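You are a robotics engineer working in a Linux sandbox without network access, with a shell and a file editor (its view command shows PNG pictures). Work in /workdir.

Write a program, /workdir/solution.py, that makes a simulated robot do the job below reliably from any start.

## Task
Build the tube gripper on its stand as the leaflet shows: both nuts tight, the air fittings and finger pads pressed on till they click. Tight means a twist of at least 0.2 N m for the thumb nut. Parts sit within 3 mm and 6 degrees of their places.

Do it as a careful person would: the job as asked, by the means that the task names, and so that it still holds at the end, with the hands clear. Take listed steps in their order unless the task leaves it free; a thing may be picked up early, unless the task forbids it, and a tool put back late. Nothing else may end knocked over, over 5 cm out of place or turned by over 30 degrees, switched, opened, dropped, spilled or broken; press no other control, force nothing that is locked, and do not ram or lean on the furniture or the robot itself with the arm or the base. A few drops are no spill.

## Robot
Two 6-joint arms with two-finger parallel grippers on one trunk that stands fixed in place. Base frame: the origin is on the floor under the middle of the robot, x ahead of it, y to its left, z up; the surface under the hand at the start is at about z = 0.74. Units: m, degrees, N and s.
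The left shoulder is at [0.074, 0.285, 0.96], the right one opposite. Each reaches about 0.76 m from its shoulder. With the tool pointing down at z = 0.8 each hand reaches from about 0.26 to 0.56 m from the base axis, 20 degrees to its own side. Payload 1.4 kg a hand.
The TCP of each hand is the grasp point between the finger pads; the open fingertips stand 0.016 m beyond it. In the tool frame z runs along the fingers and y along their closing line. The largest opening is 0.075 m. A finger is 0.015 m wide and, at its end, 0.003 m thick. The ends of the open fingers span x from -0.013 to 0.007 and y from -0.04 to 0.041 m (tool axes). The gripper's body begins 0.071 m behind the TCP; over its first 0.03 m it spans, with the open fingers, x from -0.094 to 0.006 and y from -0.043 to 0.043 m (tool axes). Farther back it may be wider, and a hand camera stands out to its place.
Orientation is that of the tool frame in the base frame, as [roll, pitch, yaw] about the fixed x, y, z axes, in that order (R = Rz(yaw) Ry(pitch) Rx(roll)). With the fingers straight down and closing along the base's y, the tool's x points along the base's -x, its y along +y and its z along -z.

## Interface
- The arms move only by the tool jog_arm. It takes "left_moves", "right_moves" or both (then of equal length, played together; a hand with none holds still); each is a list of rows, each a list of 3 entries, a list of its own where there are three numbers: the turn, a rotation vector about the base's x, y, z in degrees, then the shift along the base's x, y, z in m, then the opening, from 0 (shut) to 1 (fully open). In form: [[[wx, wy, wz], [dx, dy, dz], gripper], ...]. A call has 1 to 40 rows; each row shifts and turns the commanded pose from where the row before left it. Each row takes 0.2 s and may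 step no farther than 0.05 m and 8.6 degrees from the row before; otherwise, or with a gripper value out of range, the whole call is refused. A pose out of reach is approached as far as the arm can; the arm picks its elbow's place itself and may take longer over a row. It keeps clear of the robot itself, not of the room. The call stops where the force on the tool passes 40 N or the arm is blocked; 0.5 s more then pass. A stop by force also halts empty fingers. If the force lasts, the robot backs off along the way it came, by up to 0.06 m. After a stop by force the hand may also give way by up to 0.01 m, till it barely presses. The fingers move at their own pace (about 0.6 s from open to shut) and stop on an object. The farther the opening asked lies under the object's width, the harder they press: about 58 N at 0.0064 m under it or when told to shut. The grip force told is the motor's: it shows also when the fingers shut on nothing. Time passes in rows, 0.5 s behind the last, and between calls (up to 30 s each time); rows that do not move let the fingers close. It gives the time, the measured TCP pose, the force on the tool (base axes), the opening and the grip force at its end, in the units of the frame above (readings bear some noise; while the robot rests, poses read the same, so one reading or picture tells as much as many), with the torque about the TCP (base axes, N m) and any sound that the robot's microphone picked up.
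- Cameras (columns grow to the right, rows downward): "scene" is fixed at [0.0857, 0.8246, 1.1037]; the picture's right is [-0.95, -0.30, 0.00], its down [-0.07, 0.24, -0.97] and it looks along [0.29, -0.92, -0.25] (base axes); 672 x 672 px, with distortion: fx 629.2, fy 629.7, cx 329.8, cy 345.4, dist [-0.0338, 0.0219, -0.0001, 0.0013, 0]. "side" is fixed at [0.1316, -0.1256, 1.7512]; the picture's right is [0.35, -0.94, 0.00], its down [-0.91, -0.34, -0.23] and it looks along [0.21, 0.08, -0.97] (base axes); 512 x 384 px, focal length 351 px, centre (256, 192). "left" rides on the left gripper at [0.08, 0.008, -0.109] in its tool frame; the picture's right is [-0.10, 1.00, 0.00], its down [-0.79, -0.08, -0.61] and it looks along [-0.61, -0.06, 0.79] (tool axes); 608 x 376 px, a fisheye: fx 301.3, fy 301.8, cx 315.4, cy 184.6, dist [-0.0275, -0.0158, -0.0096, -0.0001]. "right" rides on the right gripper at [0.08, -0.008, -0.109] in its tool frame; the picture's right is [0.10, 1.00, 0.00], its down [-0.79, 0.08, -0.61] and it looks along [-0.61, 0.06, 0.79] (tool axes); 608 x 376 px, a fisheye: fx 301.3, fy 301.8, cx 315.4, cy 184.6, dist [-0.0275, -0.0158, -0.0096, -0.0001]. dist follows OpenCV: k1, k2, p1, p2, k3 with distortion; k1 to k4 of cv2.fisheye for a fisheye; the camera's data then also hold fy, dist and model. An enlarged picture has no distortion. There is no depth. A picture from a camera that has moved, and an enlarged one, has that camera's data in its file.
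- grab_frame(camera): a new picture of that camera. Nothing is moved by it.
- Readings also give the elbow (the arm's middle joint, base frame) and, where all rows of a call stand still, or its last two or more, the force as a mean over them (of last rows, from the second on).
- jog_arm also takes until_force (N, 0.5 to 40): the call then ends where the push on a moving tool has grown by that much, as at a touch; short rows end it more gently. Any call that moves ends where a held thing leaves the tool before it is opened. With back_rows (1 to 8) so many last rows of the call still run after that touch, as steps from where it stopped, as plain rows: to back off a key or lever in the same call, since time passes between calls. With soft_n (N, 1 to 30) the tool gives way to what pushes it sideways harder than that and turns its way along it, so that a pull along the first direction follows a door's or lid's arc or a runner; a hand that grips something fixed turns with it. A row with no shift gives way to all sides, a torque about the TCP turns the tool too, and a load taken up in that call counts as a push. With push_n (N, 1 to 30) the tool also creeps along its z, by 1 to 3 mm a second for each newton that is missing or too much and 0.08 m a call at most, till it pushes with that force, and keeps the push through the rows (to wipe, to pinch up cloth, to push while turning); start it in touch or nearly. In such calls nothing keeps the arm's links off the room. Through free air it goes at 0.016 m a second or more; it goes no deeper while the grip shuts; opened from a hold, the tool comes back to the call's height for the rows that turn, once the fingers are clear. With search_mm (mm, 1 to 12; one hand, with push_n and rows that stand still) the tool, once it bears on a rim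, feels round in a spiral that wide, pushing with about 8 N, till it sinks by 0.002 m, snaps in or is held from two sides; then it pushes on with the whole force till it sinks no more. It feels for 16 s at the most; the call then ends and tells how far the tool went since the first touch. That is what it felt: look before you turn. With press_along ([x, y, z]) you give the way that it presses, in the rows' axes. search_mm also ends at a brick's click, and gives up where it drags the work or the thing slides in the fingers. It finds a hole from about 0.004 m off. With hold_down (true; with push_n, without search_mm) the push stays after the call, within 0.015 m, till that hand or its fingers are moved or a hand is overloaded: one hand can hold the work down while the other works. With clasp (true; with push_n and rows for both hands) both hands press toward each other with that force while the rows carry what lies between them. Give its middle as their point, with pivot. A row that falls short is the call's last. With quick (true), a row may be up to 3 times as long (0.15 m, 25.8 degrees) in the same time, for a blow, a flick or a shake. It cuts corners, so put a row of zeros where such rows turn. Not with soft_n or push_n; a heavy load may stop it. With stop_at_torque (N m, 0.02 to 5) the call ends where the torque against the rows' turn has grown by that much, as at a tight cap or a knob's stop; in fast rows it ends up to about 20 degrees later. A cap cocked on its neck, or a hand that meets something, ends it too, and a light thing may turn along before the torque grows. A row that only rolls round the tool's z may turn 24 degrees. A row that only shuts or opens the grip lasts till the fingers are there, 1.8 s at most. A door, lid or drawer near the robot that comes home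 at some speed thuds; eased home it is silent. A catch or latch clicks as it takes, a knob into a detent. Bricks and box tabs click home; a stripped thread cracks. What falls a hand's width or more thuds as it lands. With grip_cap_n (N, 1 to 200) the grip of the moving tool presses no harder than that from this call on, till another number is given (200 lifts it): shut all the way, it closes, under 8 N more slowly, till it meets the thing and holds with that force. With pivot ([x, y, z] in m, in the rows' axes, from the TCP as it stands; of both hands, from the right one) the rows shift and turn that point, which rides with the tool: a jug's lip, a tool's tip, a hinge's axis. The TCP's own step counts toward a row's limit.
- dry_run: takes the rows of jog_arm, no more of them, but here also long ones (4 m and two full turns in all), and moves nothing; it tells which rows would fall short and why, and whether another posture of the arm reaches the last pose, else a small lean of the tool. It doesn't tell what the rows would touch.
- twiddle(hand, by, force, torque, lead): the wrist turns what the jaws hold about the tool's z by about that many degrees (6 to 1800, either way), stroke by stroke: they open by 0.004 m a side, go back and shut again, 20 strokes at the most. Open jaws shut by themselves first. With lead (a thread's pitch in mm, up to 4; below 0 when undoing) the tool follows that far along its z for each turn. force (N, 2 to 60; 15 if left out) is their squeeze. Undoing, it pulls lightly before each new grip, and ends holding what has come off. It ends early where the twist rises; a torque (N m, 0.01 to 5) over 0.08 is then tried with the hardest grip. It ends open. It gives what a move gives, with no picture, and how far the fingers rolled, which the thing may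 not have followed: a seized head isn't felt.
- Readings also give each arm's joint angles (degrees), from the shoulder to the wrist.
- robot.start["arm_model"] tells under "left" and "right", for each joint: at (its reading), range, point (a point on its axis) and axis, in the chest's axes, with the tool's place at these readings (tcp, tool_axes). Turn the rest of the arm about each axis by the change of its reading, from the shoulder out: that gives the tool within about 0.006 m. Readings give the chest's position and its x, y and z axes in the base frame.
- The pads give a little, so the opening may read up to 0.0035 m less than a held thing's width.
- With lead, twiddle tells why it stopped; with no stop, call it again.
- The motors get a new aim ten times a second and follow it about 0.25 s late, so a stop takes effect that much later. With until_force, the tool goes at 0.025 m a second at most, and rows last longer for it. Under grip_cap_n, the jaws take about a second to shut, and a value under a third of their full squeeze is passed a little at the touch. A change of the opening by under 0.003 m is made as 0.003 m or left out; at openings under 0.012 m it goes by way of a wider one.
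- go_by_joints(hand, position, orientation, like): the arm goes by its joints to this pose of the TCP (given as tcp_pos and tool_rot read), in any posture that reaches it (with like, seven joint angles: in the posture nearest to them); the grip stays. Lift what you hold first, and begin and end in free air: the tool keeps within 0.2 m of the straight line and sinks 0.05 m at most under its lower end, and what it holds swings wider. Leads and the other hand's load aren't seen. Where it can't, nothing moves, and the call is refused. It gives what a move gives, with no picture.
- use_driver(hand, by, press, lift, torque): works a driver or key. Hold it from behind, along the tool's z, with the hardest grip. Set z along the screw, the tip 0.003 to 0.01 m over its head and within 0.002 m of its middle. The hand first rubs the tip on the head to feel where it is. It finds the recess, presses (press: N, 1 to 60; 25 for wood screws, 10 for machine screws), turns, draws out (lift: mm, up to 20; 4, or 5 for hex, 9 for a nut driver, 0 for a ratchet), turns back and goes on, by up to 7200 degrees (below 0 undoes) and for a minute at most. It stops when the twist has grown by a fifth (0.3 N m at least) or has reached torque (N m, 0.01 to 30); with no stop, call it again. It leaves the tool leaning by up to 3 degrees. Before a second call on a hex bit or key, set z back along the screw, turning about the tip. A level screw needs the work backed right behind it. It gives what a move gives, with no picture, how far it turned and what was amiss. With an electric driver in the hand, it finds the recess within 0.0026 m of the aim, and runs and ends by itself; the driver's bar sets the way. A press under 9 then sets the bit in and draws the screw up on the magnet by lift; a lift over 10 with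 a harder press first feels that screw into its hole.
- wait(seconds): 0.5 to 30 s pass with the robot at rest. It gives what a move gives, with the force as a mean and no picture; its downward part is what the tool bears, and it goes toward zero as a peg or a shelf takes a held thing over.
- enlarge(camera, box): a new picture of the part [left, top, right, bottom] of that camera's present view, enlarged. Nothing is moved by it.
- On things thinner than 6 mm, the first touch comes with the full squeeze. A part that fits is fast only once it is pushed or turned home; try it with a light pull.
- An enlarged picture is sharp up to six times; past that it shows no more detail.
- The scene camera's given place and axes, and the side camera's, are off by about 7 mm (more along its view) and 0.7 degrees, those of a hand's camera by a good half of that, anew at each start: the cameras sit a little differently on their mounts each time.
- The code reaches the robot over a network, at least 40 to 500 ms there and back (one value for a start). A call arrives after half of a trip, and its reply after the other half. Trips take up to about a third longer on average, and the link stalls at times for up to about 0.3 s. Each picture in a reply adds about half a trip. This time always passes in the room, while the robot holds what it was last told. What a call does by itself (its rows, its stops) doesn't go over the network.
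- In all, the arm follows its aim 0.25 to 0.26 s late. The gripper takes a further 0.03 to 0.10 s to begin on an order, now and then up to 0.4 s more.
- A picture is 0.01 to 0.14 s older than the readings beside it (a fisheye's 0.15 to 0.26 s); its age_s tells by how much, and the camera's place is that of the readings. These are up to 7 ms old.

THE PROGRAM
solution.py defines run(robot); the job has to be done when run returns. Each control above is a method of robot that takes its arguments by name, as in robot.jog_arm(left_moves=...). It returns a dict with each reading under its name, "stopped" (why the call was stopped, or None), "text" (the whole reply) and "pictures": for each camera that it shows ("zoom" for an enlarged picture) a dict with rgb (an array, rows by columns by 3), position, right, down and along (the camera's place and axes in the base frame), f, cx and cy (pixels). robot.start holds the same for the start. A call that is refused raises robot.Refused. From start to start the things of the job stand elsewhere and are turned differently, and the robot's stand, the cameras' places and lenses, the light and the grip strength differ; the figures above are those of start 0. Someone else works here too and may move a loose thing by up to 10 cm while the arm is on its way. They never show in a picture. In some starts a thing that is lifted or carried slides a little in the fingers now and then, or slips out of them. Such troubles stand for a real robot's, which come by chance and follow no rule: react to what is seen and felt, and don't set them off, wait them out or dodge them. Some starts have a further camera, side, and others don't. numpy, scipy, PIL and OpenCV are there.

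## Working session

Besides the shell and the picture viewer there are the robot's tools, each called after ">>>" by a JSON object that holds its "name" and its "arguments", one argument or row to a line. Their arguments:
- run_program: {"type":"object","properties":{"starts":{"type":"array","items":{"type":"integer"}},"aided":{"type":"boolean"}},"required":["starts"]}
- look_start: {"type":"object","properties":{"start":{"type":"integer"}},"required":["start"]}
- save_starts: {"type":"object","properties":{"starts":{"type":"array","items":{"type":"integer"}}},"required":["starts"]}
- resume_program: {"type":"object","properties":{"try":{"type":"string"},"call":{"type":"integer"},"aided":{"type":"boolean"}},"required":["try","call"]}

Start 0 reads:
time: 0.0
left_tcp_pos: [0.2718, 0.0315, 0.9754]
left_tool_rot: [-179.9, 0.3, 179.8]
left_ft_force: [0.2, 0.7, -0.6]
left_wrist_torque: [0.0, 0.03, -0.02]
left_width: 0.075
left_grasp_force: 0.0
left_joint angles: [46.5, 21.8, 0.0, 79.6, 78.4, 90.2, 46.3]
left_elbow: [0.1408, 0.214, 1.205]
right_tcp_pos: [0.3012, -0.2565, 0.9745]
right_tool_rot: [-179.9, 0.3, 180.0]
right_ft_force: [-0.4, 0.0, 0.3]
right_wrist_torque: [-0.03, 0.01, 0.01]
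right_width: 0.075
right_grasp_force: 0.1
right_joint angles: [8.8, 3.3, 0.0, 102.4, 74.0, 90.2, 8.8]
right_elbow: [0.0949, -0.2951, 1.224]
chest position: [0.0001, -0.0, 0.9602]
chest axes: [[1.0, 0.0, 0.0], [0.0, 1.0, 0.0], [0.0, 0.0, 1.0]]
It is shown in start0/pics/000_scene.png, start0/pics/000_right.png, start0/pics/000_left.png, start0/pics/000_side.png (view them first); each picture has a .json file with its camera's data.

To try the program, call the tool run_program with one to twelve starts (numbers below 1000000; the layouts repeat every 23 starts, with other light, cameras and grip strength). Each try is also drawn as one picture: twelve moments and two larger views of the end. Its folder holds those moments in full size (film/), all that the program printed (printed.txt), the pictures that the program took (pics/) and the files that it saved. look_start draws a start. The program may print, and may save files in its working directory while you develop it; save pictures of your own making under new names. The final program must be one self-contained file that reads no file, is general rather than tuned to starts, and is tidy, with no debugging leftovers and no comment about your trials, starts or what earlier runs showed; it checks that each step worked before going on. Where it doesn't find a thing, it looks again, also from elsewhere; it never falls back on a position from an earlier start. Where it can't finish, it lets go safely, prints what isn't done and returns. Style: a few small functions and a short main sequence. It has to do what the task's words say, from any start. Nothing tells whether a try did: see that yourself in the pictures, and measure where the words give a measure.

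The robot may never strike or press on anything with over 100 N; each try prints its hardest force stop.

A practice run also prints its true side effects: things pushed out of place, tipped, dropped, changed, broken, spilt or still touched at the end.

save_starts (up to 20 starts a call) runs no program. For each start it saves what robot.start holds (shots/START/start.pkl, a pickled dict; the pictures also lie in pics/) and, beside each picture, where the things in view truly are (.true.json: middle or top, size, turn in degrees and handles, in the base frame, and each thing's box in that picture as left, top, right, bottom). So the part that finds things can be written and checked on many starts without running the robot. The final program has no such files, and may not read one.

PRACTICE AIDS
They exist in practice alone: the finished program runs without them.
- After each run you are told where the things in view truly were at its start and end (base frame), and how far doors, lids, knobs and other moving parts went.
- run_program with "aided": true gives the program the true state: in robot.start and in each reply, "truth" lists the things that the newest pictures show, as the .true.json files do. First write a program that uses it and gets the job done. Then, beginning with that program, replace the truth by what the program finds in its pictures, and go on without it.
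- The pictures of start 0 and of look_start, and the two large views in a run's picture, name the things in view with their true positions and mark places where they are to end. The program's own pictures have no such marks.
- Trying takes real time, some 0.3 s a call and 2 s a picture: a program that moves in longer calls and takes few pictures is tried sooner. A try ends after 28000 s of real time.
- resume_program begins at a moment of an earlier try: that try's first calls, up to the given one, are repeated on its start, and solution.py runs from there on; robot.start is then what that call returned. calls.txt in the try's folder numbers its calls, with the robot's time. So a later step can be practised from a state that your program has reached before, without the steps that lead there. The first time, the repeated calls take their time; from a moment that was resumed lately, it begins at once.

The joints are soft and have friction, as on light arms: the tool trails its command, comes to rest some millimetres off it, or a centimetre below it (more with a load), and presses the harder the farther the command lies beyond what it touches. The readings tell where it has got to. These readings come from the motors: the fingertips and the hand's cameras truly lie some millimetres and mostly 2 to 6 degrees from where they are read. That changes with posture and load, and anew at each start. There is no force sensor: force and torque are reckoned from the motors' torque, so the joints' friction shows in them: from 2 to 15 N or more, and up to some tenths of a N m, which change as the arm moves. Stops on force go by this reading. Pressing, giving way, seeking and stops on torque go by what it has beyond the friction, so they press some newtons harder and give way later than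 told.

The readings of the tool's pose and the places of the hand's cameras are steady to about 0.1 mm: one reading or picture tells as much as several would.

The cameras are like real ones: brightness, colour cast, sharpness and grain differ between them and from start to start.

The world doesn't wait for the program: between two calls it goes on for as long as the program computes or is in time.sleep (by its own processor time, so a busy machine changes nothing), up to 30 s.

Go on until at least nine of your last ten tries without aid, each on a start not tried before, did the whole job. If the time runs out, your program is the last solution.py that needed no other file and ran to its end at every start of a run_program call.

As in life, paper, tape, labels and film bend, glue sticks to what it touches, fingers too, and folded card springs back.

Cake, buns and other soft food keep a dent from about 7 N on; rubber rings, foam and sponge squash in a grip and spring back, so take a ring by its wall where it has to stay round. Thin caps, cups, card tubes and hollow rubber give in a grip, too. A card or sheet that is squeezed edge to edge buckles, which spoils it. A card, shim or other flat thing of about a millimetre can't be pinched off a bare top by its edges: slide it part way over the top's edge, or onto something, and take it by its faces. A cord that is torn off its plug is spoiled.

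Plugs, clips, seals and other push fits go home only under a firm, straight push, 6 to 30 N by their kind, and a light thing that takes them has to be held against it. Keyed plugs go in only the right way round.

```bash
cd /workdir; ls -laR . | head -50; nproc; free -g; python3 -c "import cv2, scipy, numpy; print(cv2.__version__, scipy.__version__, numpy.__version__)"; pip list 2>/dev/null
```

```text
.:
total 16
drwxr-xr-x  4 agent agent 4096 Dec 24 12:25 .
drwxr-xr-x 22 root  root  4096 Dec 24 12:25 ..
drwxr-xr-x  2 agent agent 4096 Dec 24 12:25 pics
drwxr-xr-x  3 agent agent 4096 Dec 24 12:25 start0

./pics:
total 8
drwxr-xr-x 2 agent agent 4096 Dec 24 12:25 .
drwxr-xr-x 4 agent agent 4096 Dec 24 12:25 ..

./start0:
total 12
drwxr-xr-x 3 agent agent 4096 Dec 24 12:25 .
drwxr-xr-x 4 agent agent 4096 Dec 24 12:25 ..
drwxr-xr-x 2 agent agent 4096 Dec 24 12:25 pics

./start0/pics:
total 1596
drwxr-xr-x 2 agent agent   4096 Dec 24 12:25 .
drwxr-xr-x 3 agent agent   4096 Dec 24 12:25 ..
-rw-r--r-- 1 agent agent    278 Jan  1  1970 000_left.json
-rw-r--r-- 1 agent agent 359346 Jan  1  1970 000_left.png
-rw-r--r-- 1 agent agent    279 Jan  1  1970 000_right.json
-rw-r--r-- 1 agent agent 366743 Jan  1  1970 000_right.png
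-rw-r--r-- 1 agent agent    278 Jan  1  1970 000_scene.json
-rw-r--r-- 1 agent agent 555004 Jan  1  1970 000_scene.png
-rw-r--r-- 1 agent agent    198 Jan  1  1970 000_side.json
-rw-r--r-- 1 agent agent 321905 Jan  1  1970 000_side.png
2
               total        used        free      shared  buff/cache   available
Mem:               3           0           3           0           0           3
Swap:              0           0           0
4.12.0 1.16.1 2.3.5
```

View /workdir/start0/pics/000_scene.png

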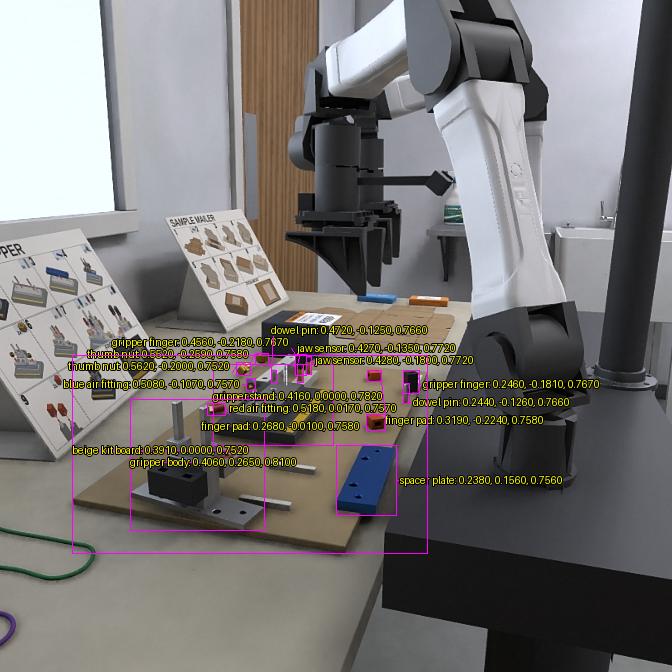

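View /workdir/start0/pics/000_right.png

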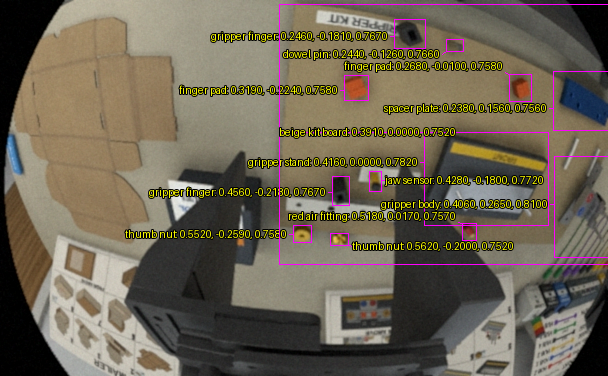

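View /workdir/start0/pics/000_left.png

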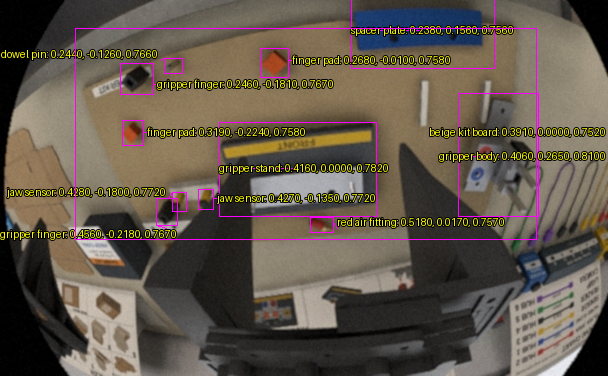

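View /workdir/start0/pics/000_side.png

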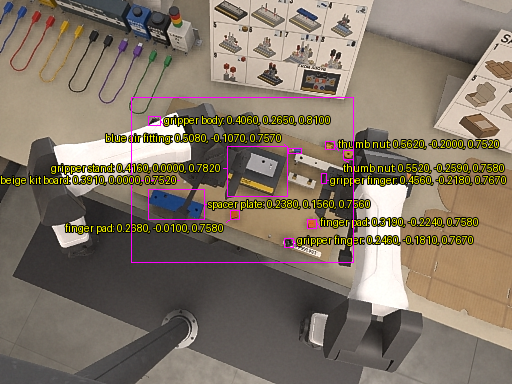

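>>> {"name": "save_starts", "arguments": {
  "starts": [0,1,2,3,4,5,6,7,8,9,10,11,12,13,14,15,16,17,18,19]
}}

```text
shots/0: start.pkl, pics/000_scene.true.json, pics/000_right.true.json, pics/000_left.true.json, pics/000_side.true.json
shots/1: start.pkl, pics/000_scene.true.json, pics/000_right.true.json, pics/000_left.true.json, pics/000_side.true.json
shots/2: start.pkl, pics/000_scene.true.json, pics/000_right.true.json, pics/000_left.true.json, pics/000_side.true.json
shots/3: start.pkl, pics/000_scene.true.json, pics/000_right.true.json, pics/000_left.true.json, pics/000_side.true.json
shots/4: start.pkl, pics/000_scene.true.json, pics/000_right.true.json, pics/000_left.true.json, pics/000_side.true.json
shots/5: start.pkl, pics/000_scene.true.json, pics/000_right.true.json, pics/000_left.true.json, pics/000_side.true.json
shots/6: start.pkl, pics/000_scene.true.json, pics/000_right.true.json, pics/000_left.true.json, pics/000_side.true.json
shots/7: start.pkl, pics/000_scene.true.json, pics/000_right.true.json, pics/000_left.true.json, pics/000_side.true.json
shots/8: start.pkl, pics/000_scene.true.json, pics/000_right.true.json, pics/000_left.true.json, pics/000_side.true.json
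shots/9: start.pkl, pics/000_scene.true.json, pics/000_right.true.json, pics/000_left.true.json, pics/000_side.true.json
shots/10: start.pkl, pics/000_scene.true.json, pics/000_right.true.json, pics/000_left.true.json, pics/000_side.true.json
shots/11: start.pkl, pics/000_scene.true.json, pics/000_right.true.json, pics/000_left.true.json, pics/000_side.true.json
shots/12: start.pkl, pics/000_scene.true.json, pics/000_right.true.json, pics/000_left.true.json, pics/000_side.true.json
shots/13: start.pkl, pics/000_scene.true.json, pics/000_right.true.json, pics/000_left.true.json, pics/000_side.true.json
shots/14: start.pkl, pics/000_scene.true.json, pics/000_right.true.json, pics/000_left.true.json, pics/000_side.true.json
shots/15: start.pkl, pics/000_scene.true.json, pics/000_right.true.json, pics/000_left.true.json, pics/000_side.true.json
shots/16: start.pkl, pics/000_scene.true.json, pics/000_right.true.json, pics/000_left.true.json, pics/000_side.true.json
shots/17: start.pkl, pics/000_scene.true.json, pics/000_right.true.json, pics/000_left.true.json, pics/000_side.true.json
shots/18: start.pkl, pics/000_scene.true.json, pics/000_right.true.json, pics/000_left.true.json, pics/000_side.true.json
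shots/19: start.pkl, pics/000_scene.true.json, pics/000_right.true.json, pics/000_left.true.json, pics/000_side.true.json
```

```bash
cd /workdir; cat start0/pics/*.json; ls shots shots/0 shots/0/pics; cat shots/0/pics/*side*.true.json; python3 -m pip list 2>/dev/null; python3 --version; which gcc g++ cc
```

```text
{"position": [0.191, 0.0395, 1.0848], "right": [0.1013, 0.9949, -0.0008], "down": [0.7833, -0.0793, 0.6166], "along": [0.6133, -0.0631, -0.7873], "f": 301.3, "cx": 315.4, "cy": 184.6, "fy": 301.8, "dist": [-0.0275, -0.0158, -0.0096, -0.0001], "model": "fisheye", "age_s": 0.253}{"position": [0.2206, -0.2641, 1.0829], "right": [-0.0974, 0.9952, -0.0026], "down": [0.7844, 0.0783, 0.6154], "along": [0.6126, 0.0579, -0.7883], "f": 301.3, "cx": 315.4, "cy": 184.6, "fy": 301.8, "dist": [-0.0275, -0.0158, -0.0096, -0.0001], "model": "fisheye", "age_s": 0.208}{"position": [0.0857, 0.8246, 1.1037], "right": [-0.9544, -0.2986, 0.0], "down": [-0.0743, 0.2375, -0.9685], "along": [0.2892, -0.9243, -0.2489], "f": 629.2, "cx": 329.8, "cy": 345.4, "fy": 629.7, "dist": [-0.0338, 0.0219, -0.0001, 0.0013, 0], "model": "radial", "age_s": 0.082}{"position": [0.1316, -0.1256, 1.7512], "right": [0.3515, -0.9362, 0.0], "down": [-0.9115, -0.3423, -0.228], "along": [0.2135, 0.0802, -0.9737], "f": 351.4, "cx": 256.0, "cy": 192.0, "age_s": 0.079}shots:
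0
1
10
11
12
13
14
15
16
17
18
19
2
3
4
5
6
7
8
9

shots/0:
pics
start.pkl

shots/0/pics:
000_left.json
000_left.png
000_left.true.json
000_right.json
000_right.png
000_right.true.json
000_scene.json
000_scene.png
000_scene.true.json
000_side.json
000_side.png
000_side.true.json
{"time_s": 0.0, "things": [{"name": "gripper stand", "centre": [0.416, 0.0, 0.782], "size": [0.19, 0.12, 0.065], "yaw": -89.0, "tilt": 0, "foot_top_z": [0.75, 0.815], "box": [227, 146, 287, 196]}, {"name": "spacer plate", "centre": [0.238, 0.156, 0.756], "size": [0.152, 0.044, 0.012], "yaw": -87.0, "tilt": 0, "foot_top_z": [0.75, 0.762], "box": [148, 189, 204, 219]}, {"name": "gripper body", "centre": [0.406, 0.265, 0.81], "size": [0.152, 0.094, 0.12], "yaw": -9.0, "tilt": 0, "foot_top_z": [0.75, 0.87], "box": [148, 116, 160, 125]}, {"name": "dowel pin", "centre": [0.244, -0.126, 0.766], "size": [0.008, 0.008, 0.032], "yaw": -75.0, "tilt": 0, "foot_top_z": [0.75, 0.782]}, {"name": "jaw sensor", "centre": [0.427, -0.135, 0.772], "size": [0.01, 0.008, 0.044], "yaw": -89.0, "tilt": 0, "foot_top_z": [0.75, 0.794]}, {"name": "gripper finger", "centre": [0.456, -0.218, 0.767], "size": [0.016, 0.02, 0.034], "yaw": 114.0, "tilt": 0, "foot_top_z": [0.75, 0.784], "box": [321, 173, 326, 183]}, {"name": "dowel pin", "centre": [0.472, -0.125, 0.766], "size": [0.008, 0.008, 0.032], "yaw": -111.0, "tilt": 0, "foot_top_z": [0.75, 0.782]}, {"name": "jaw sensor", "centre": [0.428, -0.18, 0.772], "size": [0.01, 0.008, 0.044], "yaw": -89.0, "tilt": 0, "foot_top_z": [0.75, 0.794]}, {"name": "gripper finger", "centre": [0.246, -0.181, 0.767], "size": [0.016, 0.02, 0.034], "yaw": 126.0, "tilt": 0, "foot_top_z": [0.75, 0.784], "box": [284, 238, 293, 247]}, {"name": "thumb nut", "centre": [0.562, -0.2, 0.752], "size": [0.026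, 0.026, 0.016], "yaw": 111.0, "tilt": 49, "foot_top_z": [0.734, 0.771], "box": [325, 141, 334, 149]}, {"name": "red air fitting", "centre": [0.518, 0.017, 0.757], "size": [0.015, 0.015, 0.038], "yaw": -127.0, "tilt": 91, "foot_top_z": [0.749, 0.765]}, {"name": "finger pad", "centre": [0.319, -0.224, 0.758], "size": [0.016, 0.02, 0.02], "yaw": 30.0, "tilt": 90, "foot_top_z": [0.75, 0.766], "box": [307, 219, 316, 228]}, {"name": "thumb nut", "centre": [0.552, -0.259, 0.758], "size": [0.026, 0.026, 0.016], "yaw": 7.0, "tilt": 0, "foot_top_z": [0.75, 0.766], "box": [343, 150, 353, 159]}, {"name": "blue air fitting", "centre": [0.508, -0.107, 0.757], "size": [0.015, 0.015, 0.038], "yaw": -63.0, "tilt": 91, "foot_top_z": [0.749, 0.765], "box": [288, 148, 301, 153]}, {"name": "finger pad", "centre": [0.268, -0.01, 0.758], "size": [0.016, 0.02, 0.02], "yaw": 122.0, "tilt": 90, "foot_top_z": [0.75, 0.766], "box": [230, 210, 239, 219]}, {"name": "beige kit board", "centre": [0.391, 0.0, 0.752], "size": [0.6, 0.32, 0.025], "yaw": -89.0, "tilt": 0, "foot_top_z": [0.74, 0.765], "box": [131, 97, 353, 262]}]}Python 3.13.15which: no gcc in (/usr/local/sbin:/usr/local/bin:/usr/sbin:/usr/bin:/sbin:/bin)
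which: no g++ in (/usr/local/sbin:/usr/local/bin:/usr/sbin:/usr/bin:/sbin:/bin)
which: no cc in (/usr/local/sbin:/usr/local/bin:/usr/sbin:/usr/bin:/sbin:/bin)
```

```bash
cd /workdir; cat > /tmp/a.py <<'E'
import pickle, json, numpy as np
s=pickle.load(open('shots/0/start.pkl','rb'))
for k,v in s.items():
    if k=='pictures':
        for c,p in v.items(): print(c,{a:(b if a!='rgb' else b.shape) for a,b in p.items()})
    else: print(k,':',v)
E
python3 /tmp/a.py; ls shots/*/pics/*side.png; python3 -c "
import importlib,pkgutil
print([m.name for m in pkgutil.iter_modules() if not m.name.startswith('_')])"
```

```text
stopped : None
text : time: 0.0
left_tcp_pos: [0.2718, 0.0315, 0.9754]
left_tool_rot: [-179.9, 0.3, 179.8]
left_ft_force: [0.2, 0.7, -0.6]
left_wrist_torque: [0.0, 0.03, -0.02]
left_width: 0.075
left_grasp_force: 0.0
left_joint angles: [46.5, 21.8, 0.0, 79.6, 78.4, 90.2, 46.3]
left_elbow: [0.1408, 0.214, 1.205]
right_tcp_pos: [0.3012, -0.2565, 0.9745]
right_tool_rot: [-179.9, 0.3, 180.0]
right_ft_force: [-0.4, 0.0, 0.3]
right_wrist_torque: [-0.03, 0.01, 0.01]
right_width: 0.075
right_grasp_force: 0.1
right_joint angles: [8.8, 3.3, 0.0, 102.4, 74.0, 90.2, 8.8]
right_elbow: [0.0949, -0.2951, 1.224]
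chest position: [0.0001, -0.0, 0.9602]
chest axes: [[1.0, 0.0, 0.0], [0.0, 1.0, 0.0], [0.0, 0.0, 1.0]]
time : 0.0
left_tcp_pos : [0.2718, 0.0315, 0.9754]
left_tool_rot : [-179.9, 0.3, 179.8]
left_ft_force : [0.2, 0.7, -0.6]
left_wrist_torque : [0.0, 0.03, -0.02]
left_width : 0.075
left_grasp_force : 0.0
left_joint angles : [46.5, 21.8, 0.0, 79.6, 78.4, 90.2, 46.3]
left_elbow : [0.1408, 0.214, 1.205]
right_tcp_pos : [0.3012, -0.2565, 0.9745]
right_tool_rot : [-179.9, 0.3, 180.0]
right_ft_force : [-0.4, 0.0, 0.3]
right_wrist_torque : [-0.03, 0.01, 0.01]
right_width : 0.075
right_grasp_force : 0.1
right_joint angles : [8.8, 3.3, 0.0, 102.4, 74.0, 90.2, 8.8]
right_elbow : [0.0949, -0.2951, 1.224]
chest position : [0.0001, -0.0, 0.9602]
chest axes : [[1.0, 0.0, 0.0], [0.0, 1.0, 0.0], [0.0, 0.0, 1.0]]
scene {'position': array([0.0857, 0.8246, 1.1037]), 'right': array([-0.9544, -0.2986,  0.    ]), 'down': array([-0.0743,  0.2375, -0.9685]), 'along': array([ 0.2892, -0.9243, -0.2489]), 'f': 629.2, 'cx': 329.8, 'cy': 345.4, 'fy': 629.7, 'dist': array([-0.0338,  0.0219, -0.0001,  0.0013,  0.    ]), 'model': 'radial', 'age_s': 0.082, 'rgb': (672, 672, 3)}
right {'position': array([ 0.2206, -0.2641,  1.0829]), 'right': array([-0.0974,  0.9952, -0.0026]), 'down': array([0.7844, 0.0783, 0.6154]), 'along': array([ 0.6126,  0.0579, -0.7883]), 'f': 301.3, 'cx': 315.4, 'cy': 184.6, 'fy': 301.8, 'dist': array([-0.0275, -0.0158, -0.0096, -0.0001]), 'model': 'fisheye', 'age_s': 0.208, 'rgb': (376, 608, 3)}
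left {'position': array([0.191 , 0.0395, 1.0848]), 'right': array([ 1.013e-01,  9.949e-01, -8.000e-04]), 'down': array([ 0.7833, -0.0793,  0.6166]), 'along': array([ 0.6133, -0.0631, -0.7873]), 'f': 301.3, 'cx': 315.4, 'cy': 184.6, 'fy': 301.8, 'dist': array([-0.0275, -0.0158, -0.0096, -0.0001]), 'model': 'fisheye', 'age_s': 0.253, 'rgb': (376, 608, 3)}
side {'position': array([ 0.1316, -0.1256,  1.7512]), 'right': array([ 0.3515, -0.9362,  0.    ]), 'down': array([-0.9115, -0.3423, -0.228 ]), 'along': array([ 0.2135,  0.0802, -0.9737]), 'f': 351.4, 'cx': 256.0, 'cy': 192.0, 'age_s': 0.079, 'rgb': (384, 512, 3)}
arm_model : {'left': {'at': [46.5, 21.76, 0.0, 79.57, 78.39, 90.19, 46.29], 'range': [[-148.0, 173.0], [-88.0, 118.0], [0.0, 0.0], [2.0, 175.0], [-88.0, 88.0], [2.0, 178.0], [-118.0, 118.0]], 'point': [[0.06, 0.3, -0.0409], [0.0737, 0.2855, 0.0], [0.0737, 0.2855, 0.0], [0.1411, 0.2145, 0.2452], [0.3146, 0.0317, 0.2559], [0.342, 0.0028, 0.1821], [0.3151, 0.0314, 0.1466]], 'axis': [[0.0, 0.0, -1.0], [0.7254, 0.6883, 0.0], [0.0, 0.0, 0.0], [0.7254, 0.6883, 0.0], [0.7254, 0.6883, 0.0], [0.6883, -0.7254, 0.0049], [-0.0058, 0.0012, 1.0]], 'slides': [False, False, False, False, False, False, False], 'tcp': [0.2718, 0.0314, 0.0153], 'tool_axes': [[-1.0, 0.0036, -0.0058], [0.0036, 1.0, -0.0012], [0.0058, -0.0012, -1.0]]}, 'right': {'at': [8.77, 3.29, 0.0, 102.44, 74.02, 90.17, 8.76], 'range': [[-148.0, 173.0], [-88.0, 118.0], [0.0, 0.0], [2.0, 175.0], [-88.0, 88.0], [2.0, 178.0], [-118.0, 118.0]], 'point': [[0.06, -0.3, -0.0409], [0.0798, -0.2969, 0.0], [0.0798, -0.2969, 0.0], [0.0947, -0.2946, 0.2636], [0.3439, -0.2562, 0.2549], [0.3832, -0.2502, 0.1811], [0.3444, -0.2563, 0.1456]], 'axis': [[0.0, 0.0, 1.0], [-0.1524, 0.9883, 0.0], [0.0, 0.0, 0.0], [-0.1524, 0.9883, 0.0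], [-0.1524, 0.9883, 0.0], [-0.9883, -0.1524, -0.0043], [0.0047, -0.0024, -1.0]], 'slides': [False, False, False, False, False, False, False], 'tcp': [0.301, -0.2566, 0.0144], 'tool_axes': [[-1.0, -0.0002, -0.0047], [-0.0001, 1.0, -0.0024], [0.0047, -0.0024, -1.0]]}}
shots/0/pics/000_side.png
shots/1/pics/000_side.png
shots/10/pics/000_side.png
shots/11/pics/000_side.png
shots/12/pics/000_side.png
shots/13/pics/000_side.png
shots/14/pics/000_side.png
shots/15/pics/000_side.png
shots/16/pics/000_side.png
shots/17/pics/000_side.png
shots/18/pics/000_side.png
shots/19/pics/000_side.png
shots/2/pics/000_side.png
shots/3/pics/000_side.png
shots/4/pics/000_side.png
shots/5/pics/000_side.png
shots/6/pics/000_side.png
shots/7/pics/000_side.png
shots/8/pics/000_side.png
shots/9/pics/000_side.png
['cv2', 'robot_link', 'abc', 'antigravity', 'argparse', 'ast', 'asyncio', 'base64', 'bdb', 'bisect', 'bz2', 'cProfile', 'calendar', 'cmd', 'code', 'codecs', 'codeop', 'collections', 'colorsys', 'compileall', 'concurrent', 'configparser', 'contextlib', 'contextvars', 'copy', 'copyreg', 'csv', 'ctypes', 'curses', 'dataclasses', 'datetime', 'dbm', 'decimal', 'difflib', 'dis', 'doctest', 'email', 'encodings', 'ensurepip', 'enum', 'filecmp', 'fileinput', 'fnmatch', 'fractions', 'ftplib', 'functools', 'genericpath', 'getopt', 'getpass', 'gettext', 'glob', 'graphlib', 'gzip', 'hashlib', 'heapq', 'hmac', 'html', 'http', 'idlelib', 'imaplib', 'importlib', 'inspect', 'io', 'ipaddress', 'json', 'keyword', 'linecache', 'locale', 'logging', 'lzma', 'mailbox', 'mimetypes', 'modulefinder', 'multiprocessing', 'netrc', 'ntpath', 'nturl2path', 'numbers', 'opcode', 'operator', 'optparse', 'os', 'pathlib', 'pdb', 'pickle', 'pickletools', 'pkgutil', 'platform', 'plistlib', 'poplib', 'posixpath', 'pprint', 'profile',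 'pstats', 'pty', 'py_compile', 'pyclbr', 'pydoc', 'pydoc_data', 'queue', 'quopri', 'random', 're', 'reprlib', 'rlcompleter', 'runpy', 'sched', 'secrets', 'selectors', 'shelve', 'shlex', 'shutil', 'signal', 'site', 'smtplib', 'socket', 'socketserver', 'sqlite3', 'sre_compile', 'sre_constants', 'sre_parse', 'ssl', 'stat', 'statistics', 'string', 'stringprep', 'struct', 'subprocess', 'symtable', 'sysconfig', 'tabnanny', 'tarfile', 'tempfile', 'test', 'textwrap', 'this', 'threading', 'timeit', 'tkinter', 'token', 'tokenize', 'tomllib', 'trace', 'traceback', 'tracemalloc', 'tty', 'turtle', 'turtledemo', 'types', 'typing', 'unittest', 'urllib', 'uuid', 'venv', 'warnings', 'wave', 'weakref', 'webbrowser', 'wsgiref', 'xml', 'xmlrpc', 'zipapp', 'zipfile', 'zipimport', 'zoneinfo', 'array', 'binascii', 'cmath', 'fcntl', 'grp', 'math', 'mmap', 'pyexpat', 'readline', 'resource', 'select', 'syslog', 'termios', 'unicodedata', 'xxlimited', 'xxlimited_35', 'xxsubtype', 'zlib', 'OpenGL', 'PIL', 'absl', 'etils', 'fsspec', 'glfw', 'importlib_resources', 'mujoco', 'numpy', 'scipy', 'typing_extensions', 'zipp']
```

```bash
cd /workdir; cat > /tmp/a.py <<'E'
import json,glob
for i in range(20):
    T={}
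    for f in glob.glob(f'shots/{i}/pics/*.true.json'):
        for t in json.load(open(f))['things']:
            T[(t['name'],tuple(t['centre']))]=t
    print('---',i)
    if i<6:
      for k in sorted(T):
        t=T[k]; print('  ',t['name'],t['centre'],t['size'],t['yaw'],t['tilt'],t['foot_top_z'],{a:b for a,b in t.items() if a not in('name','centre','size','yaw','tilt','foot_top_z','box')} or '')
    else:
      print([ (k[0],k[1],T[k]['yaw']) for k in sorted(T) if k[0] in('gripper stand','gripper body','spacer plate','beige kit board')], len(T))
E
python3 /tmp/a.py
```

```text
--- 0
   beige kit board [0.391, 0.0, 0.752] [0.6, 0.32, 0.025] -89.0 0 [0.74, 0.765] 
   blue air fitting [0.508, -0.107, 0.757] [0.015, 0.015, 0.038] -63.0 91 [0.749, 0.765] 
   dowel pin [0.244, -0.126, 0.766] [0.008, 0.008, 0.032] -75.0 0 [0.75, 0.782] 
   dowel pin [0.472, -0.125, 0.766] [0.008, 0.008, 0.032] -111.0 0 [0.75, 0.782] 
   finger pad [0.268, -0.01, 0.758] [0.016, 0.02, 0.02] 122.0 90 [0.75, 0.766] 
   finger pad [0.319, -0.224, 0.758] [0.016, 0.02, 0.02] 30.0 90 [0.75, 0.766] 
   gripper body [0.406, 0.265, 0.81] [0.152, 0.094, 0.12] -9.0 0 [0.75, 0.87] 
   gripper finger [0.246, -0.181, 0.767] [0.016, 0.02, 0.034] 126.0 0 [0.75, 0.784] 
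   gripper finger [0.456, -0.218, 0.767] [0.016, 0.02, 0.034] 114.0 0 [0.75, 0.784] 
   gripper stand [0.416, 0.0, 0.782] [0.19, 0.12, 0.065] -89.0 0 [0.75, 0.815] 
   jaw sensor [0.427, -0.135, 0.772] [0.01, 0.008, 0.044] -89.0 0 [0.75, 0.794] 
   jaw sensor [0.428, -0.18, 0.772] [0.01, 0.008, 0.044] -89.0 0 [0.75, 0.794] 
   red air fitting [0.518, 0.017, 0.757] [0.015, 0.015, 0.038] -127.0 91 [0.749, 0.765] 
   spacer plate [0.238, 0.156, 0.756] [0.152, 0.044, 0.012] -87.0 0 [0.75, 0.762] 
   thumb nut [0.552, -0.259, 0.758] [0.026, 0.026, 0.016] 7.0 0 [0.75, 0.766] 
   thumb nut [0.562, -0.2, 0.752] [0.026, 0.026, 0.016] 111.0 49 [0.734, 0.771] 
--- 1
   blue air fitting [0.569, 0.046, 0.757] [0.015, 0.015, 0.038] -36.0 91 [0.748, 0.767] Traceback (most recent call last):
  File "/tmp/a.py", line 10, in <module>
    t=T[k]; print('  ',t['name'],t['centre'],t['size'],t['yaw'],t['tilt'],t['foot_top_z'],{a:b for a,b in t.items() if a not in('name','centre','size','yaw','tilt','foot_top_z','box')} or '')
                                             ~^^^^^^^^
KeyError: 'size'
```

```bash
cd /workdir; cat > /tmp/a.py <<'E'
import json,glob
for i in range(20):
    T={}
    for f in glob.glob(f'shots/{i}/pics/*.true.json'):
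        for t in json.load(open(f))['things']:
            T[(t['name'],tuple(t.get('centre',t.get('top',()))))]=t
    print('---',i)
    if 0<i<5:
      for k in sorted(T):
        t=T[k]; print('  ',*[v for a,v in t.items() if a!='box'], '' if 'size' in t else t)
    else:
      print([ (k[0][-5:],k[1],T[k].get('yaw')) for k in sorted(T) if k[0] in('gripper stand','gripper body','spacer plate','beige kit board')], len(T))
E
python3 /tmp/a.py
```

```text
--- 0
[('board', (0.391, 0.0, 0.752), -89.0), (' body', (0.406, 0.265, 0.81), -9.0), ('stand', (0.416, 0.0, 0.782), -89.0), ('plate', (0.238, 0.156, 0.756), -87.0)] 16
--- 1
   blue air fitting [0.569, 0.046, 0.757] [0.015, 0.015, 0.038] -36.0 91 [0.748, 0.767] 
   brown mailer left front ear [0.368, -0.355, 0.741] [[0.372, -0.331, 0.741]] turns [1.0, 0.0, 0.0] [0.366, -0.385, 0.741] -0.0 [90.0, 0.0] {'name': 'brown mailer left front ear', 'centre': [0.368, -0.355, 0.741], 'handles': [[0.372, -0.331, 0.741]], 'moves': 'turns', 'axis': [1.0, 0.0, 0.0], 'pivot': [0.366, -0.385, 0.741], 'now': -0.0, 'shut_open': [90.0, 0.0], 'box': [25, 137, 47, 164]}
   dowel pin [0.329, 0.016, 0.756] [0.008, 0.008, 0.032] -82.0 0 [0.74, 0.772] 
   dowel pin [0.385, -0.043, 0.766] [0.008, 0.008, 0.032] -36.0 0 [0.75, 0.782] 
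   finger pad [0.373, 0.041, 0.758] [0.016, 0.02, 0.02] 160.0 90 [0.75, 0.766] 
   finger pad [0.672, 0.157, 0.75] [0.016, 0.02, 0.02] 31.0 90 [0.74, 0.76] 
   gripper body [0.623, 0.47, 0.81] [0.152, 0.094, 0.12] -67.0 0 [0.75, 0.87] 
   gripper finger [0.345, -0.034, 0.767] [0.016, 0.02, 0.034] -160.0 0 [0.75, 0.784] 
   gripper finger [0.417, 0.151, 0.767] [0.016, 0.02, 0.034] -89.0 0 [0.75, 0.784] 
   gripper stand [0.574, 0.289, 0.782] [0.19, 0.12, 0.065] -180.0 0 [0.75, 0.815] 
   jaw sensor [0.53, 0.02, 0.772] [0.01, 0.008, 0.044] -90.0 0 [0.75, 0.794] 
   jaw sensor [0.53, 0.065, 0.772] [0.01, 0.008, 0.044] -90.0 0 [0.75, 0.794] 
   red air fitting [0.477, -0.117, 0.747] [0.015, 0.015, 0.038] -103.0 91 [0.736, 0.758] 
   spacer plate [0.434, 0.502, 0.757] [0.152, 0.044, 0.012] -67.0 8 [0.74, 0.774] 
   thumb nut [0.347, 0.206, 0.758] [0.026, 0.026, 0.016] -16.0 0 [0.75, 0.766] 
   thumb nut [0.414, 0.078, 0.758] [0.026, 0.026, 0.016] 26.0 0 [0.75, 0.766] 
--- 2
   beige kit board [0.387, 0.218, 0.752] [0.6, 0.32, 0.025] -89.0 0 [0.74, 0.765] 
   blue air fitting [0.556, 0.256, 0.751] [0.015, 0.015, 0.038] 28.0 101 [0.738, 0.764] 
   dowel pin [0.329, -0.026, 0.766] [0.008, 0.008, 0.032] -12.0 0 [0.75, 0.782] 
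   dowel pin [0.378, 0.153, 0.766] [0.008, 0.008, 0.032] -167.0 0 [0.75, 0.782] 
   finger pad [0.5, -0.092, 0.75] [0.016, 0.02, 0.02] -89.0 180 [0.74, 0.76] 
   finger pad [0.525, 0.076, 0.758] [0.016, 0.02, 0.02] -35.0 90 [0.75, 0.766] 
   gripper body [0.51, 0.472, 0.81] [0.152, 0.094, 0.12] 97.0 0 [0.75, 0.87] 
   gripper finger [0.293, 0.122, 0.767] [0.016, 0.02, 0.034] 156.0 0 [0.75, 0.784] 
   gripper finger [0.407, 0.391, 0.767] [0.016, 0.02, 0.034] 108.0 0 [0.75, 0.784] 
   gripper stand [0.346, 0.262, 0.782] [0.19, 0.12, 0.065] 3.0 0 [0.75, 0.815] 
   jaw sensor [0.425, 0.084, 0.772] [0.01, 0.008, 0.044] -89.0 0 [0.75, 0.794] 
   jaw sensor [0.426, 0.039, 0.772] [0.01, 0.008, 0.044] -89.0 0 [0.75, 0.794] 
   red air fitting [0.285, -0.009, 0.757] [0.015, 0.015, 0.038] -159.0 91 [0.748, 0.767] 
   spacer plate [0.28, 0.485, 0.761] [0.152, 0.044, 0.012] 132.0 10 [0.743, 0.78] 
   thumb nut [0.503, 0.124, 0.758] [0.026, 0.026, 0.016] 117.0 0 [0.75, 0.766] 
   thumb nut [0.508, 0.242, 0.758] [0.026, 0.026, 0.016] 125.0 0 [0.75, 0.766] 
--- 3
   beige kit board [0.45, 0.111, 0.752] [0.6, 0.32, 0.025] -92.0 0 [0.74, 0.765] 
   blue air fitting [0.439, -0.176, 0.757] [0.015, 0.015, 0.038] 37.0 91 [0.748, 0.767] 
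   dowel pin [0.315, 0.066, 0.766] [0.008, 0.008, 0.032] 107.0 0 [0.75, 0.782] 
   dowel pin [0.599, -0.091, 0.766] [0.008, 0.008, 0.032] 128.0 0 [0.75, 0.782] 
   finger pad [0.309, 0.122, 0.758] [0.016, 0.02, 0.02] -146.0 90 [0.75, 0.766] 
   finger pad [0.575, -0.1, 0.758] [0.016, 0.02, 0.02] 59.0 90 [0.75, 0.766] 
   gripper body [0.554, 0.311, 0.81] [0.152, 0.094, 0.12] -29.0 0 [0.75, 0.87] 
   gripper finger [0.353, -0.148, 0.767] [0.016, 0.02, 0.034] -33.0 0 [0.75, 0.784] 
   gripper finger [0.425, -0.12, 0.767] [0.016, 0.02, 0.034] 93.0 0 [0.75, 0.784] 
   gripper stand [0.527, 0.102, 0.782] [0.19, 0.12, 0.065] 9.0 0 [0.75, 0.815] 
   jaw sensor [0.478, -0.07, 0.772] [0.01, 0.008, 0.044] -92.0 0 [0.75, 0.794] 
   jaw sensor [0.48, -0.025, 0.772] [0.01, 0.008, 0.044] -92.0 0 [0.75, 0.794] 
   red air fitting [0.275, 0.044, 0.75] [0.015, 0.015, 0.038] 138.0 100 [0.737, 0.764] 
   spacer plate [0.367, 0.383, 0.761] [0.152, 0.044, 0.012] -164.0 12 [0.75, 0.771] 
   thumb nut [0.275, -0.032, 0.753] [0.026, 0.026, 0.016] -134.0 63 [0.733, 0.773] 
   thumb nut [0.613, -0.053, 0.752] [0.026, 0.026, 0.016] 48.0 47 [0.733, 0.771] 
--- 4
   blue air fitting [0.596, -0.167, 0.757] [0.015, 0.015, 0.038] 132.0 91 [0.748, 0.767] 
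   dowel pin [0.274, -0.026, 0.756] [0.008, 0.008, 0.032] -58.0 0 [0.74, 0.772] 
   dowel pin [0.393, -0.064, 0.766] [0.008, 0.008, 0.032] -153.0 0 [0.75, 0.782] 
   finger pad [0.283, -0.16, 0.75] [0.016, 0.02, 0.02] -170.0 0 [0.74, 0.76] 
   finger pad [0.371, 0.114, 0.758] [0.016, 0.02, 0.02] -107.0 90 [0.75, 0.766] 
   gripper body [0.608, 0.243, 0.81] [0.152, 0.094, 0.12] 24.0 0 [0.75, 0.87] 
   gripper finger [0.43, -0.026, 0.767] [0.016, 0.02, 0.034] -168.0 0 [0.75, 0.784] 
   gripper finger [0.514, -0.295, 0.748] [0.016, 0.02, 0.034] -72.0 90 [0.74, 0.756] 
   gripper stand [0.554, 0.028, 0.781] [0.19, 0.12, 0.065] -178.0 1 [0.746, 0.816] 
   jaw sensor [0.495, -0.148, 0.772] [0.01, 0.008, 0.044] -90.0 0 [0.75, 0.794] 
   jaw sensor [0.495, -0.103, 0.772] [0.01, 0.008, 0.044] -90.0 0 [0.75, 0.794] 
   red air fitting [0.423, -0.093, 0.757] [0.015, 0.015, 0.038] 149.0 91 [0.748, 0.767] 
   sample label [0.536, -0.385, 0.815] [0.095, 0.095, 0.0] -90.0 0 [0.814, 0.816] 
   spacer plate [0.391, 0.329, 0.758] [0.152, 0.044, 0.012] -102.0 9 [0.74, 0.775] 
   thumb nut [0.289, -0.081, 0.75] [0.026, 0.026, 0.016] -129.0 21 [0.736, 0.764] 
   thumb nut [0.358, -0.199, 0.758] [0.026, 0.026, 0.016] 29.0 0 [0.75, 0.766] 
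--- 5
[(' body', (0.621, 0.462, 0.81), -178.0), ('stand', (0.555, 0.206, 0.782), -91.0), ('plate', (0.45, 0.45, 0.763), 36.0)] 16
--- 6
[(' body', (0.545, 0.38, 0.81), -166.0), ('stand', (0.591, 0.133, 0.78), 161.0), ('plate', (0.324, 0.328, 0.756), -175.0)] 16
--- 7
[('board', (0.43, 0.06, 0.752), -89.0), (' body', (0.57, 0.248, 0.81), 151.0), ('stand', (0.36, 0.061, 0.782), 166.0), ('plate', (0.35, 0.302, 0.764), -46.0)] 16
--- 8
[(' body', (0.554, 0.325, 0.81), 156.0), ('stand', (0.477, 0.103, 0.782), -92.0), ('plate', (0.305, 0.316, 0.756), -71.0)] 16
--- 9
[('board', (0.414, 0.15, 0.752), -93.0), (' body', (0.56, 0.41, 0.81), -34.0), ('stand', (0.539, 0.215, 0.781), 164.0), ('plate', (0.304, 0.392, 0.756), 60.0)] 16
--- 10
[(' body', (0.52, 0.422, 0.81), 80.0), ('stand', (0.468, 0.197, 0.782), -92.0), ('plate', (0.364, 0.372, 0.763), 160.0)] 16
--- 11
[(' body', (0.66, 0.34, 0.809), -143.0), ('stand', (0.507, 0.14, 0.782), -91.0), ('plate', (0.4, 0.426, 0.759), -120.0)] 16
--- 12
[(' body', (0.462, 0.387, 0.81), -87.0), ('stand', (0.433, 0.181, 0.782), -87.0), ('plate', (0.318, 0.47, 0.756), -180.0)] 16
--- 13
[(' body', (0.657, 0.218, 0.807), 123.0), ('stand', (0.497, 0.021, 0.782), -90.0), ('plate', (0.347, 0.003, 0.756), -102.0)] 16
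--- 14
[(' body', (0.652, 0.199, 0.798), -96.0), ('stand', (0.462, 0.067, 0.782), -89.0), ('plate', (0.36, 0.35, 0.759), 47.0)] 16
--- 15
[('board', (0.505, 0.078, 0.752), -90.0), (' body', (0.612, 0.251, 0.81), -176.0), ('stand', (0.589, 0.075, 0.782), -98.0), ('plate', (0.422, 0.338, 0.763), 14.0)] 16
--- 16
[('board', (0.397, 0.116, 0.752), -93.0), (' body', (0.614, 0.032, 0.798), -94.0), ('stand', (0.422, 0.115, 0.782), -93.0), ('plate', (0.273, 0.366, 0.756), 78.0)] 16
--- 17
[('board', (0.428, 0.231, 0.752), -92.0), (' body', (0.666, 0.362, 0.793), 101.0), ('stand', (0.453, 0.23, 0.782), -92.0), ('plate', (0.367, 0.409, 0.763), 24.0)] 16
--- 18
[('board', (0.436, 0.036, 0.752), -90.0), (' body', (0.581, 0.236, 0.81), -44.0), ('stand', (0.564, -0.002, 0.781), -12.0), ('plate', (0.342, 0.31, 0.76), 10.0)] 16
--- 19
[('board', (0.5, 0.105, 0.752), -89.0), (' body', (0.424, 0.414, 0.809), -29.0), ('stand', (0.525, 0.105, 0.782), -89.0), ('plate', (0.358, 0.233, 0.756), -81.0)] 16
```

```bash
cd /workdir; cat > solution.py <<'E'
import numpy as np
from PIL import Image
def run(robot):
    def sv(n,r):
        for k,p in r['pictures'].items():
            Image.fromarray(p['rgb']).save(f'z_{n}_{k}.png'); print(n,k,p['rgb'].shape,{a:b for a,b in p.items() if a!='rgb'})
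        print(r['text'][:300])
    sv('leaf',robot.enlarge(camera='side',box=[205,0,375,105]))
    sv('leaf2',robot.enlarge(camera='scene',box=[0,220,170,470]))
    sv('board',robot.enlarge(camera='scene',box=[110,330,430,570]))
    sv('body',robot.enlarge(camera='scene',box=[120,380,330,540]))
    sv('sm',robot.enlarge(camera='scene',box=[190,340,330,450]))
    sv('r',robot.enlarge(camera='right',box=[280,0,600,260]))
    sv('l',robot.enlarge(camera='left',box=[200,100,400,240]))
E
```

```text
(no output)
```

>>> {"name": "run_program", "arguments": {
  "starts": [0]
}}

```text
start 0: the program ran to its end; ended at 3 s after 7 calls; force stops 0; side effects: none; picture: runs/002_start0/film.png
truly, at the start (base frame, m): gripper stand middle [0.416, 0.0, 0.782], turned -89.0 degrees; spacer plate middle [0.238, 0.156, 0.756], turned -87.0 degrees; gripper body middle [0.406, 0.265, 0.81], turned -9.0 degrees; dowel pin middle [0.244, -0.126, 0.766], turned -75.0 degrees; jaw sensor middle [0.427, -0.135, 0.772], turned -89.0 degrees; gripper finger middle [0.456, -0.218, 0.767], turned 114.0 degrees; dowel pin middle [0.472, -0.125, 0.766], turned -111.0 degrees; jaw sensor middle [0.428, -0.18, 0.772], turned -89.0 degrees; gripper finger middle [0.246, -0.181, 0.767], turned 126.0 degrees; thumb nut middle [0.562, -0.2, 0.752], turned 111.0 degrees; red air fitting middle [0.518, 0.017, 0.757], turned -127.0 degrees; finger pad middle [0.319, -0.224, 0.758], turned 30.0 degrees; thumb nut middle [0.552, -0.259, 0.758], turned 7.0 degrees; blue air fitting middle [0.508, -0.107, 0.757], turned -63.0 degrees; finger pad middle [0.268, -0.01, 0.758], turned 122.0 degrees; beige kit board middle [0.391, 0.0, 0.752], turned -89.0 degrees
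truly, at the end (base frame, m): gripper stand middle [0.416, 0.0, 0.782], turned -89.0 degrees; spacer plate middle [0.238, 0.156, 0.756], turned -87.0 degrees; gripper body middle [0.406, 0.265, 0.81], turned -9.0 degrees; dowel pin middle [0.244, -0.126, 0.766], turned -75.0 degrees; jaw sensor middle [0.427, -0.135, 0.772], turned -89.0 degrees; gripper finger middle [0.456, -0.218, 0.767], turned 114.0 degrees; dowel pin middle [0.472, -0.125, 0.766], turned -111.0 degrees; jaw sensor middle [0.428, -0.18, 0.772], turned -89.0 degrees; gripper finger middle [0.246, -0.181, 0.767], turned 126.0 degrees; thumb nut middle [0.562, -0.2, 0.752], turned 111.0 degrees; red air fitting middle [0.518, 0.017, 0.757], turned -127.0 degrees; finger pad middle [0.319, -0.224, 0.758], turned 30.0 degrees; thumb nut middle [0.552, -0.259, 0.758], turned 7.0 degrees; blue air fitting middle [0.508, -0.107, 0.757], turned -63.0 degrees; finger pad middle [0.268, -0.01, 0.758], turned 122.0 degrees; beige kit board middle [0.391, 0.0, 0.752], turned -89.0 degrees
leaf zoom (384, 512, 3) {'position': array([ 0.1316, -0.1256,  1.7512]), 'right': array([ 0.3515, -0.9362,  0.    ]), 'down': array([-0.9115, -0.3423, -0.228 ]), 'along': array([ 0.2135,  0.0802, -0.9737]), 'f': 1058.5, 'cx': 153.6, 'cy': 578.3, 'age_s': 0.075}
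3.01 times; it has an f, cx and cy of its own
leaf2 zoom (672, 672, 3) {'position': array([0.0857, 0.8246, 1.1037]), 'right': array([-0.9544, -0.2986,  0.    ]), 'down': array([-0.0743,  0.2375, -0.9685]), 'along': array([ 0.2892, -0.9243, -0.2489]), 'f': 1675.4, 'cx': 932.3, 'cy': 336.9, 'age_s': 0.098}
2.66 times; it has an f, cx and cy of its own
board zoom (672, 672, 3) {'position': array([0.0857, 0.8246, 1.1037]), 'right': array([-0.9544, -0.2986,  0.    ]), 'down': array([-0.0743,  0.2375, -0.9685]), 'along': array([ 0.2892, -0.9243, -0.2489]), 'f': 1311.5, 'cx': 462.3, 'cy': 116.1, 'age_s': 0.048}
2.08 times; it has an f, cx and cy of its own
body zoom (672, 672, 3) {'position': array([0.0857, 0.8246, 1.1037]), 'right': array([-0.9544, -0.2986,  0.    ]), 'down': array([-0.0743,  0.2375, -0.9685]), 'along': array([ 0.2892, -0.9243, -0.2489]), 'f': 1998.2, 'cx': 671.3, 'cy': -30.0, 'age_s': 0.101}
3.18 times; it has an f, cx and cy of its own
sm zoom (672, 672, 3) {'position': array([0.0857, 0.8246, 1.1037]), 'right': array([-0.9544, -0.2986,  0.    ]), 'down': array([-0.0743,  0.2375, -0.9685]), 'along': array([ 0.2892, -0.9243, -0.2489]), 'f': 3009.8, 'cx': 671.1, 'cy': 98.0, 'age_s': 0.061}
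4.78 times; it has an f, cx and cy of its own
r zoom (608, 608, 3) {'position': array([ 0.2207, -0.2642,  1.0829]), 'right': array([-0.097 ,  0.9953, -0.0027]), 'down': array([0.7843, 0.078 , 0.6155]), 'along': array([ 0.6128,  0.0576, -0.7882]), 'f': 235.6, 'cx': 102.5, 'cy': 505.2, 'age_s': 0.223}
0.78 times; it has an f, cx and cy of its own
l zoom (608, 608, 3) {'position': array([0.1911, 0.0395, 1.0848]), 'right': array([ 1.011e-01,  9.949e-01, -8.000e-04]), 'down': array([ 0.7832, -0.0791,  0.6168]), 'along': array([ 0.6135, -0.063 , -0.7872]), 'f': 848.7, 'cx': 354.8, 'cy': 350.1, 'age_s': 0.254}
2.82 times; it has an f, cx and cy of its own
```

```bash
cd /workdir; ls -R runs/002_start0; cat runs/002_start0/calls.txt
```

```text
runs/002_start0:
calls.txt
film
film.png
pics
printed.txt
solution.py
z_board_zoom.png
z_body_zoom.png
z_l_zoom.png
z_leaf2_zoom.png
z_leaf_zoom.png
z_r_zoom.png
z_sm_zoom.png

runs/002_start0/film:
00_0s.png
01_0s.png
02_0s.png
03_0s.png
04_0s.png
05_0s.png
06_3s.png
07_3s.png
08_3s.png
09_3s.png
10_3s.png
11_3s.png

runs/002_start0/pics:
000_left.json
000_left.png
000_right.json
000_right.png
000_scene.json
000_scene.png
000_side.json
000_side.png
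001_zoom.json
001_zoom.png
002_zoom.json
002_zoom.png
003_zoom.json
003_zoom.png
004_zoom.json
004_zoom.png
005_zoom.json
005_zoom.png
006_zoom.json
006_zoom.png
007_zoom.json
007_zoom.png
1 0.1 s enlarge
2 0.6 s enlarge
3 1.1 s enlarge
4 1.6 s enlarge
5 2.2 s enlarge
6 2.8 s enlarge
7 3.3 s enlarge
```

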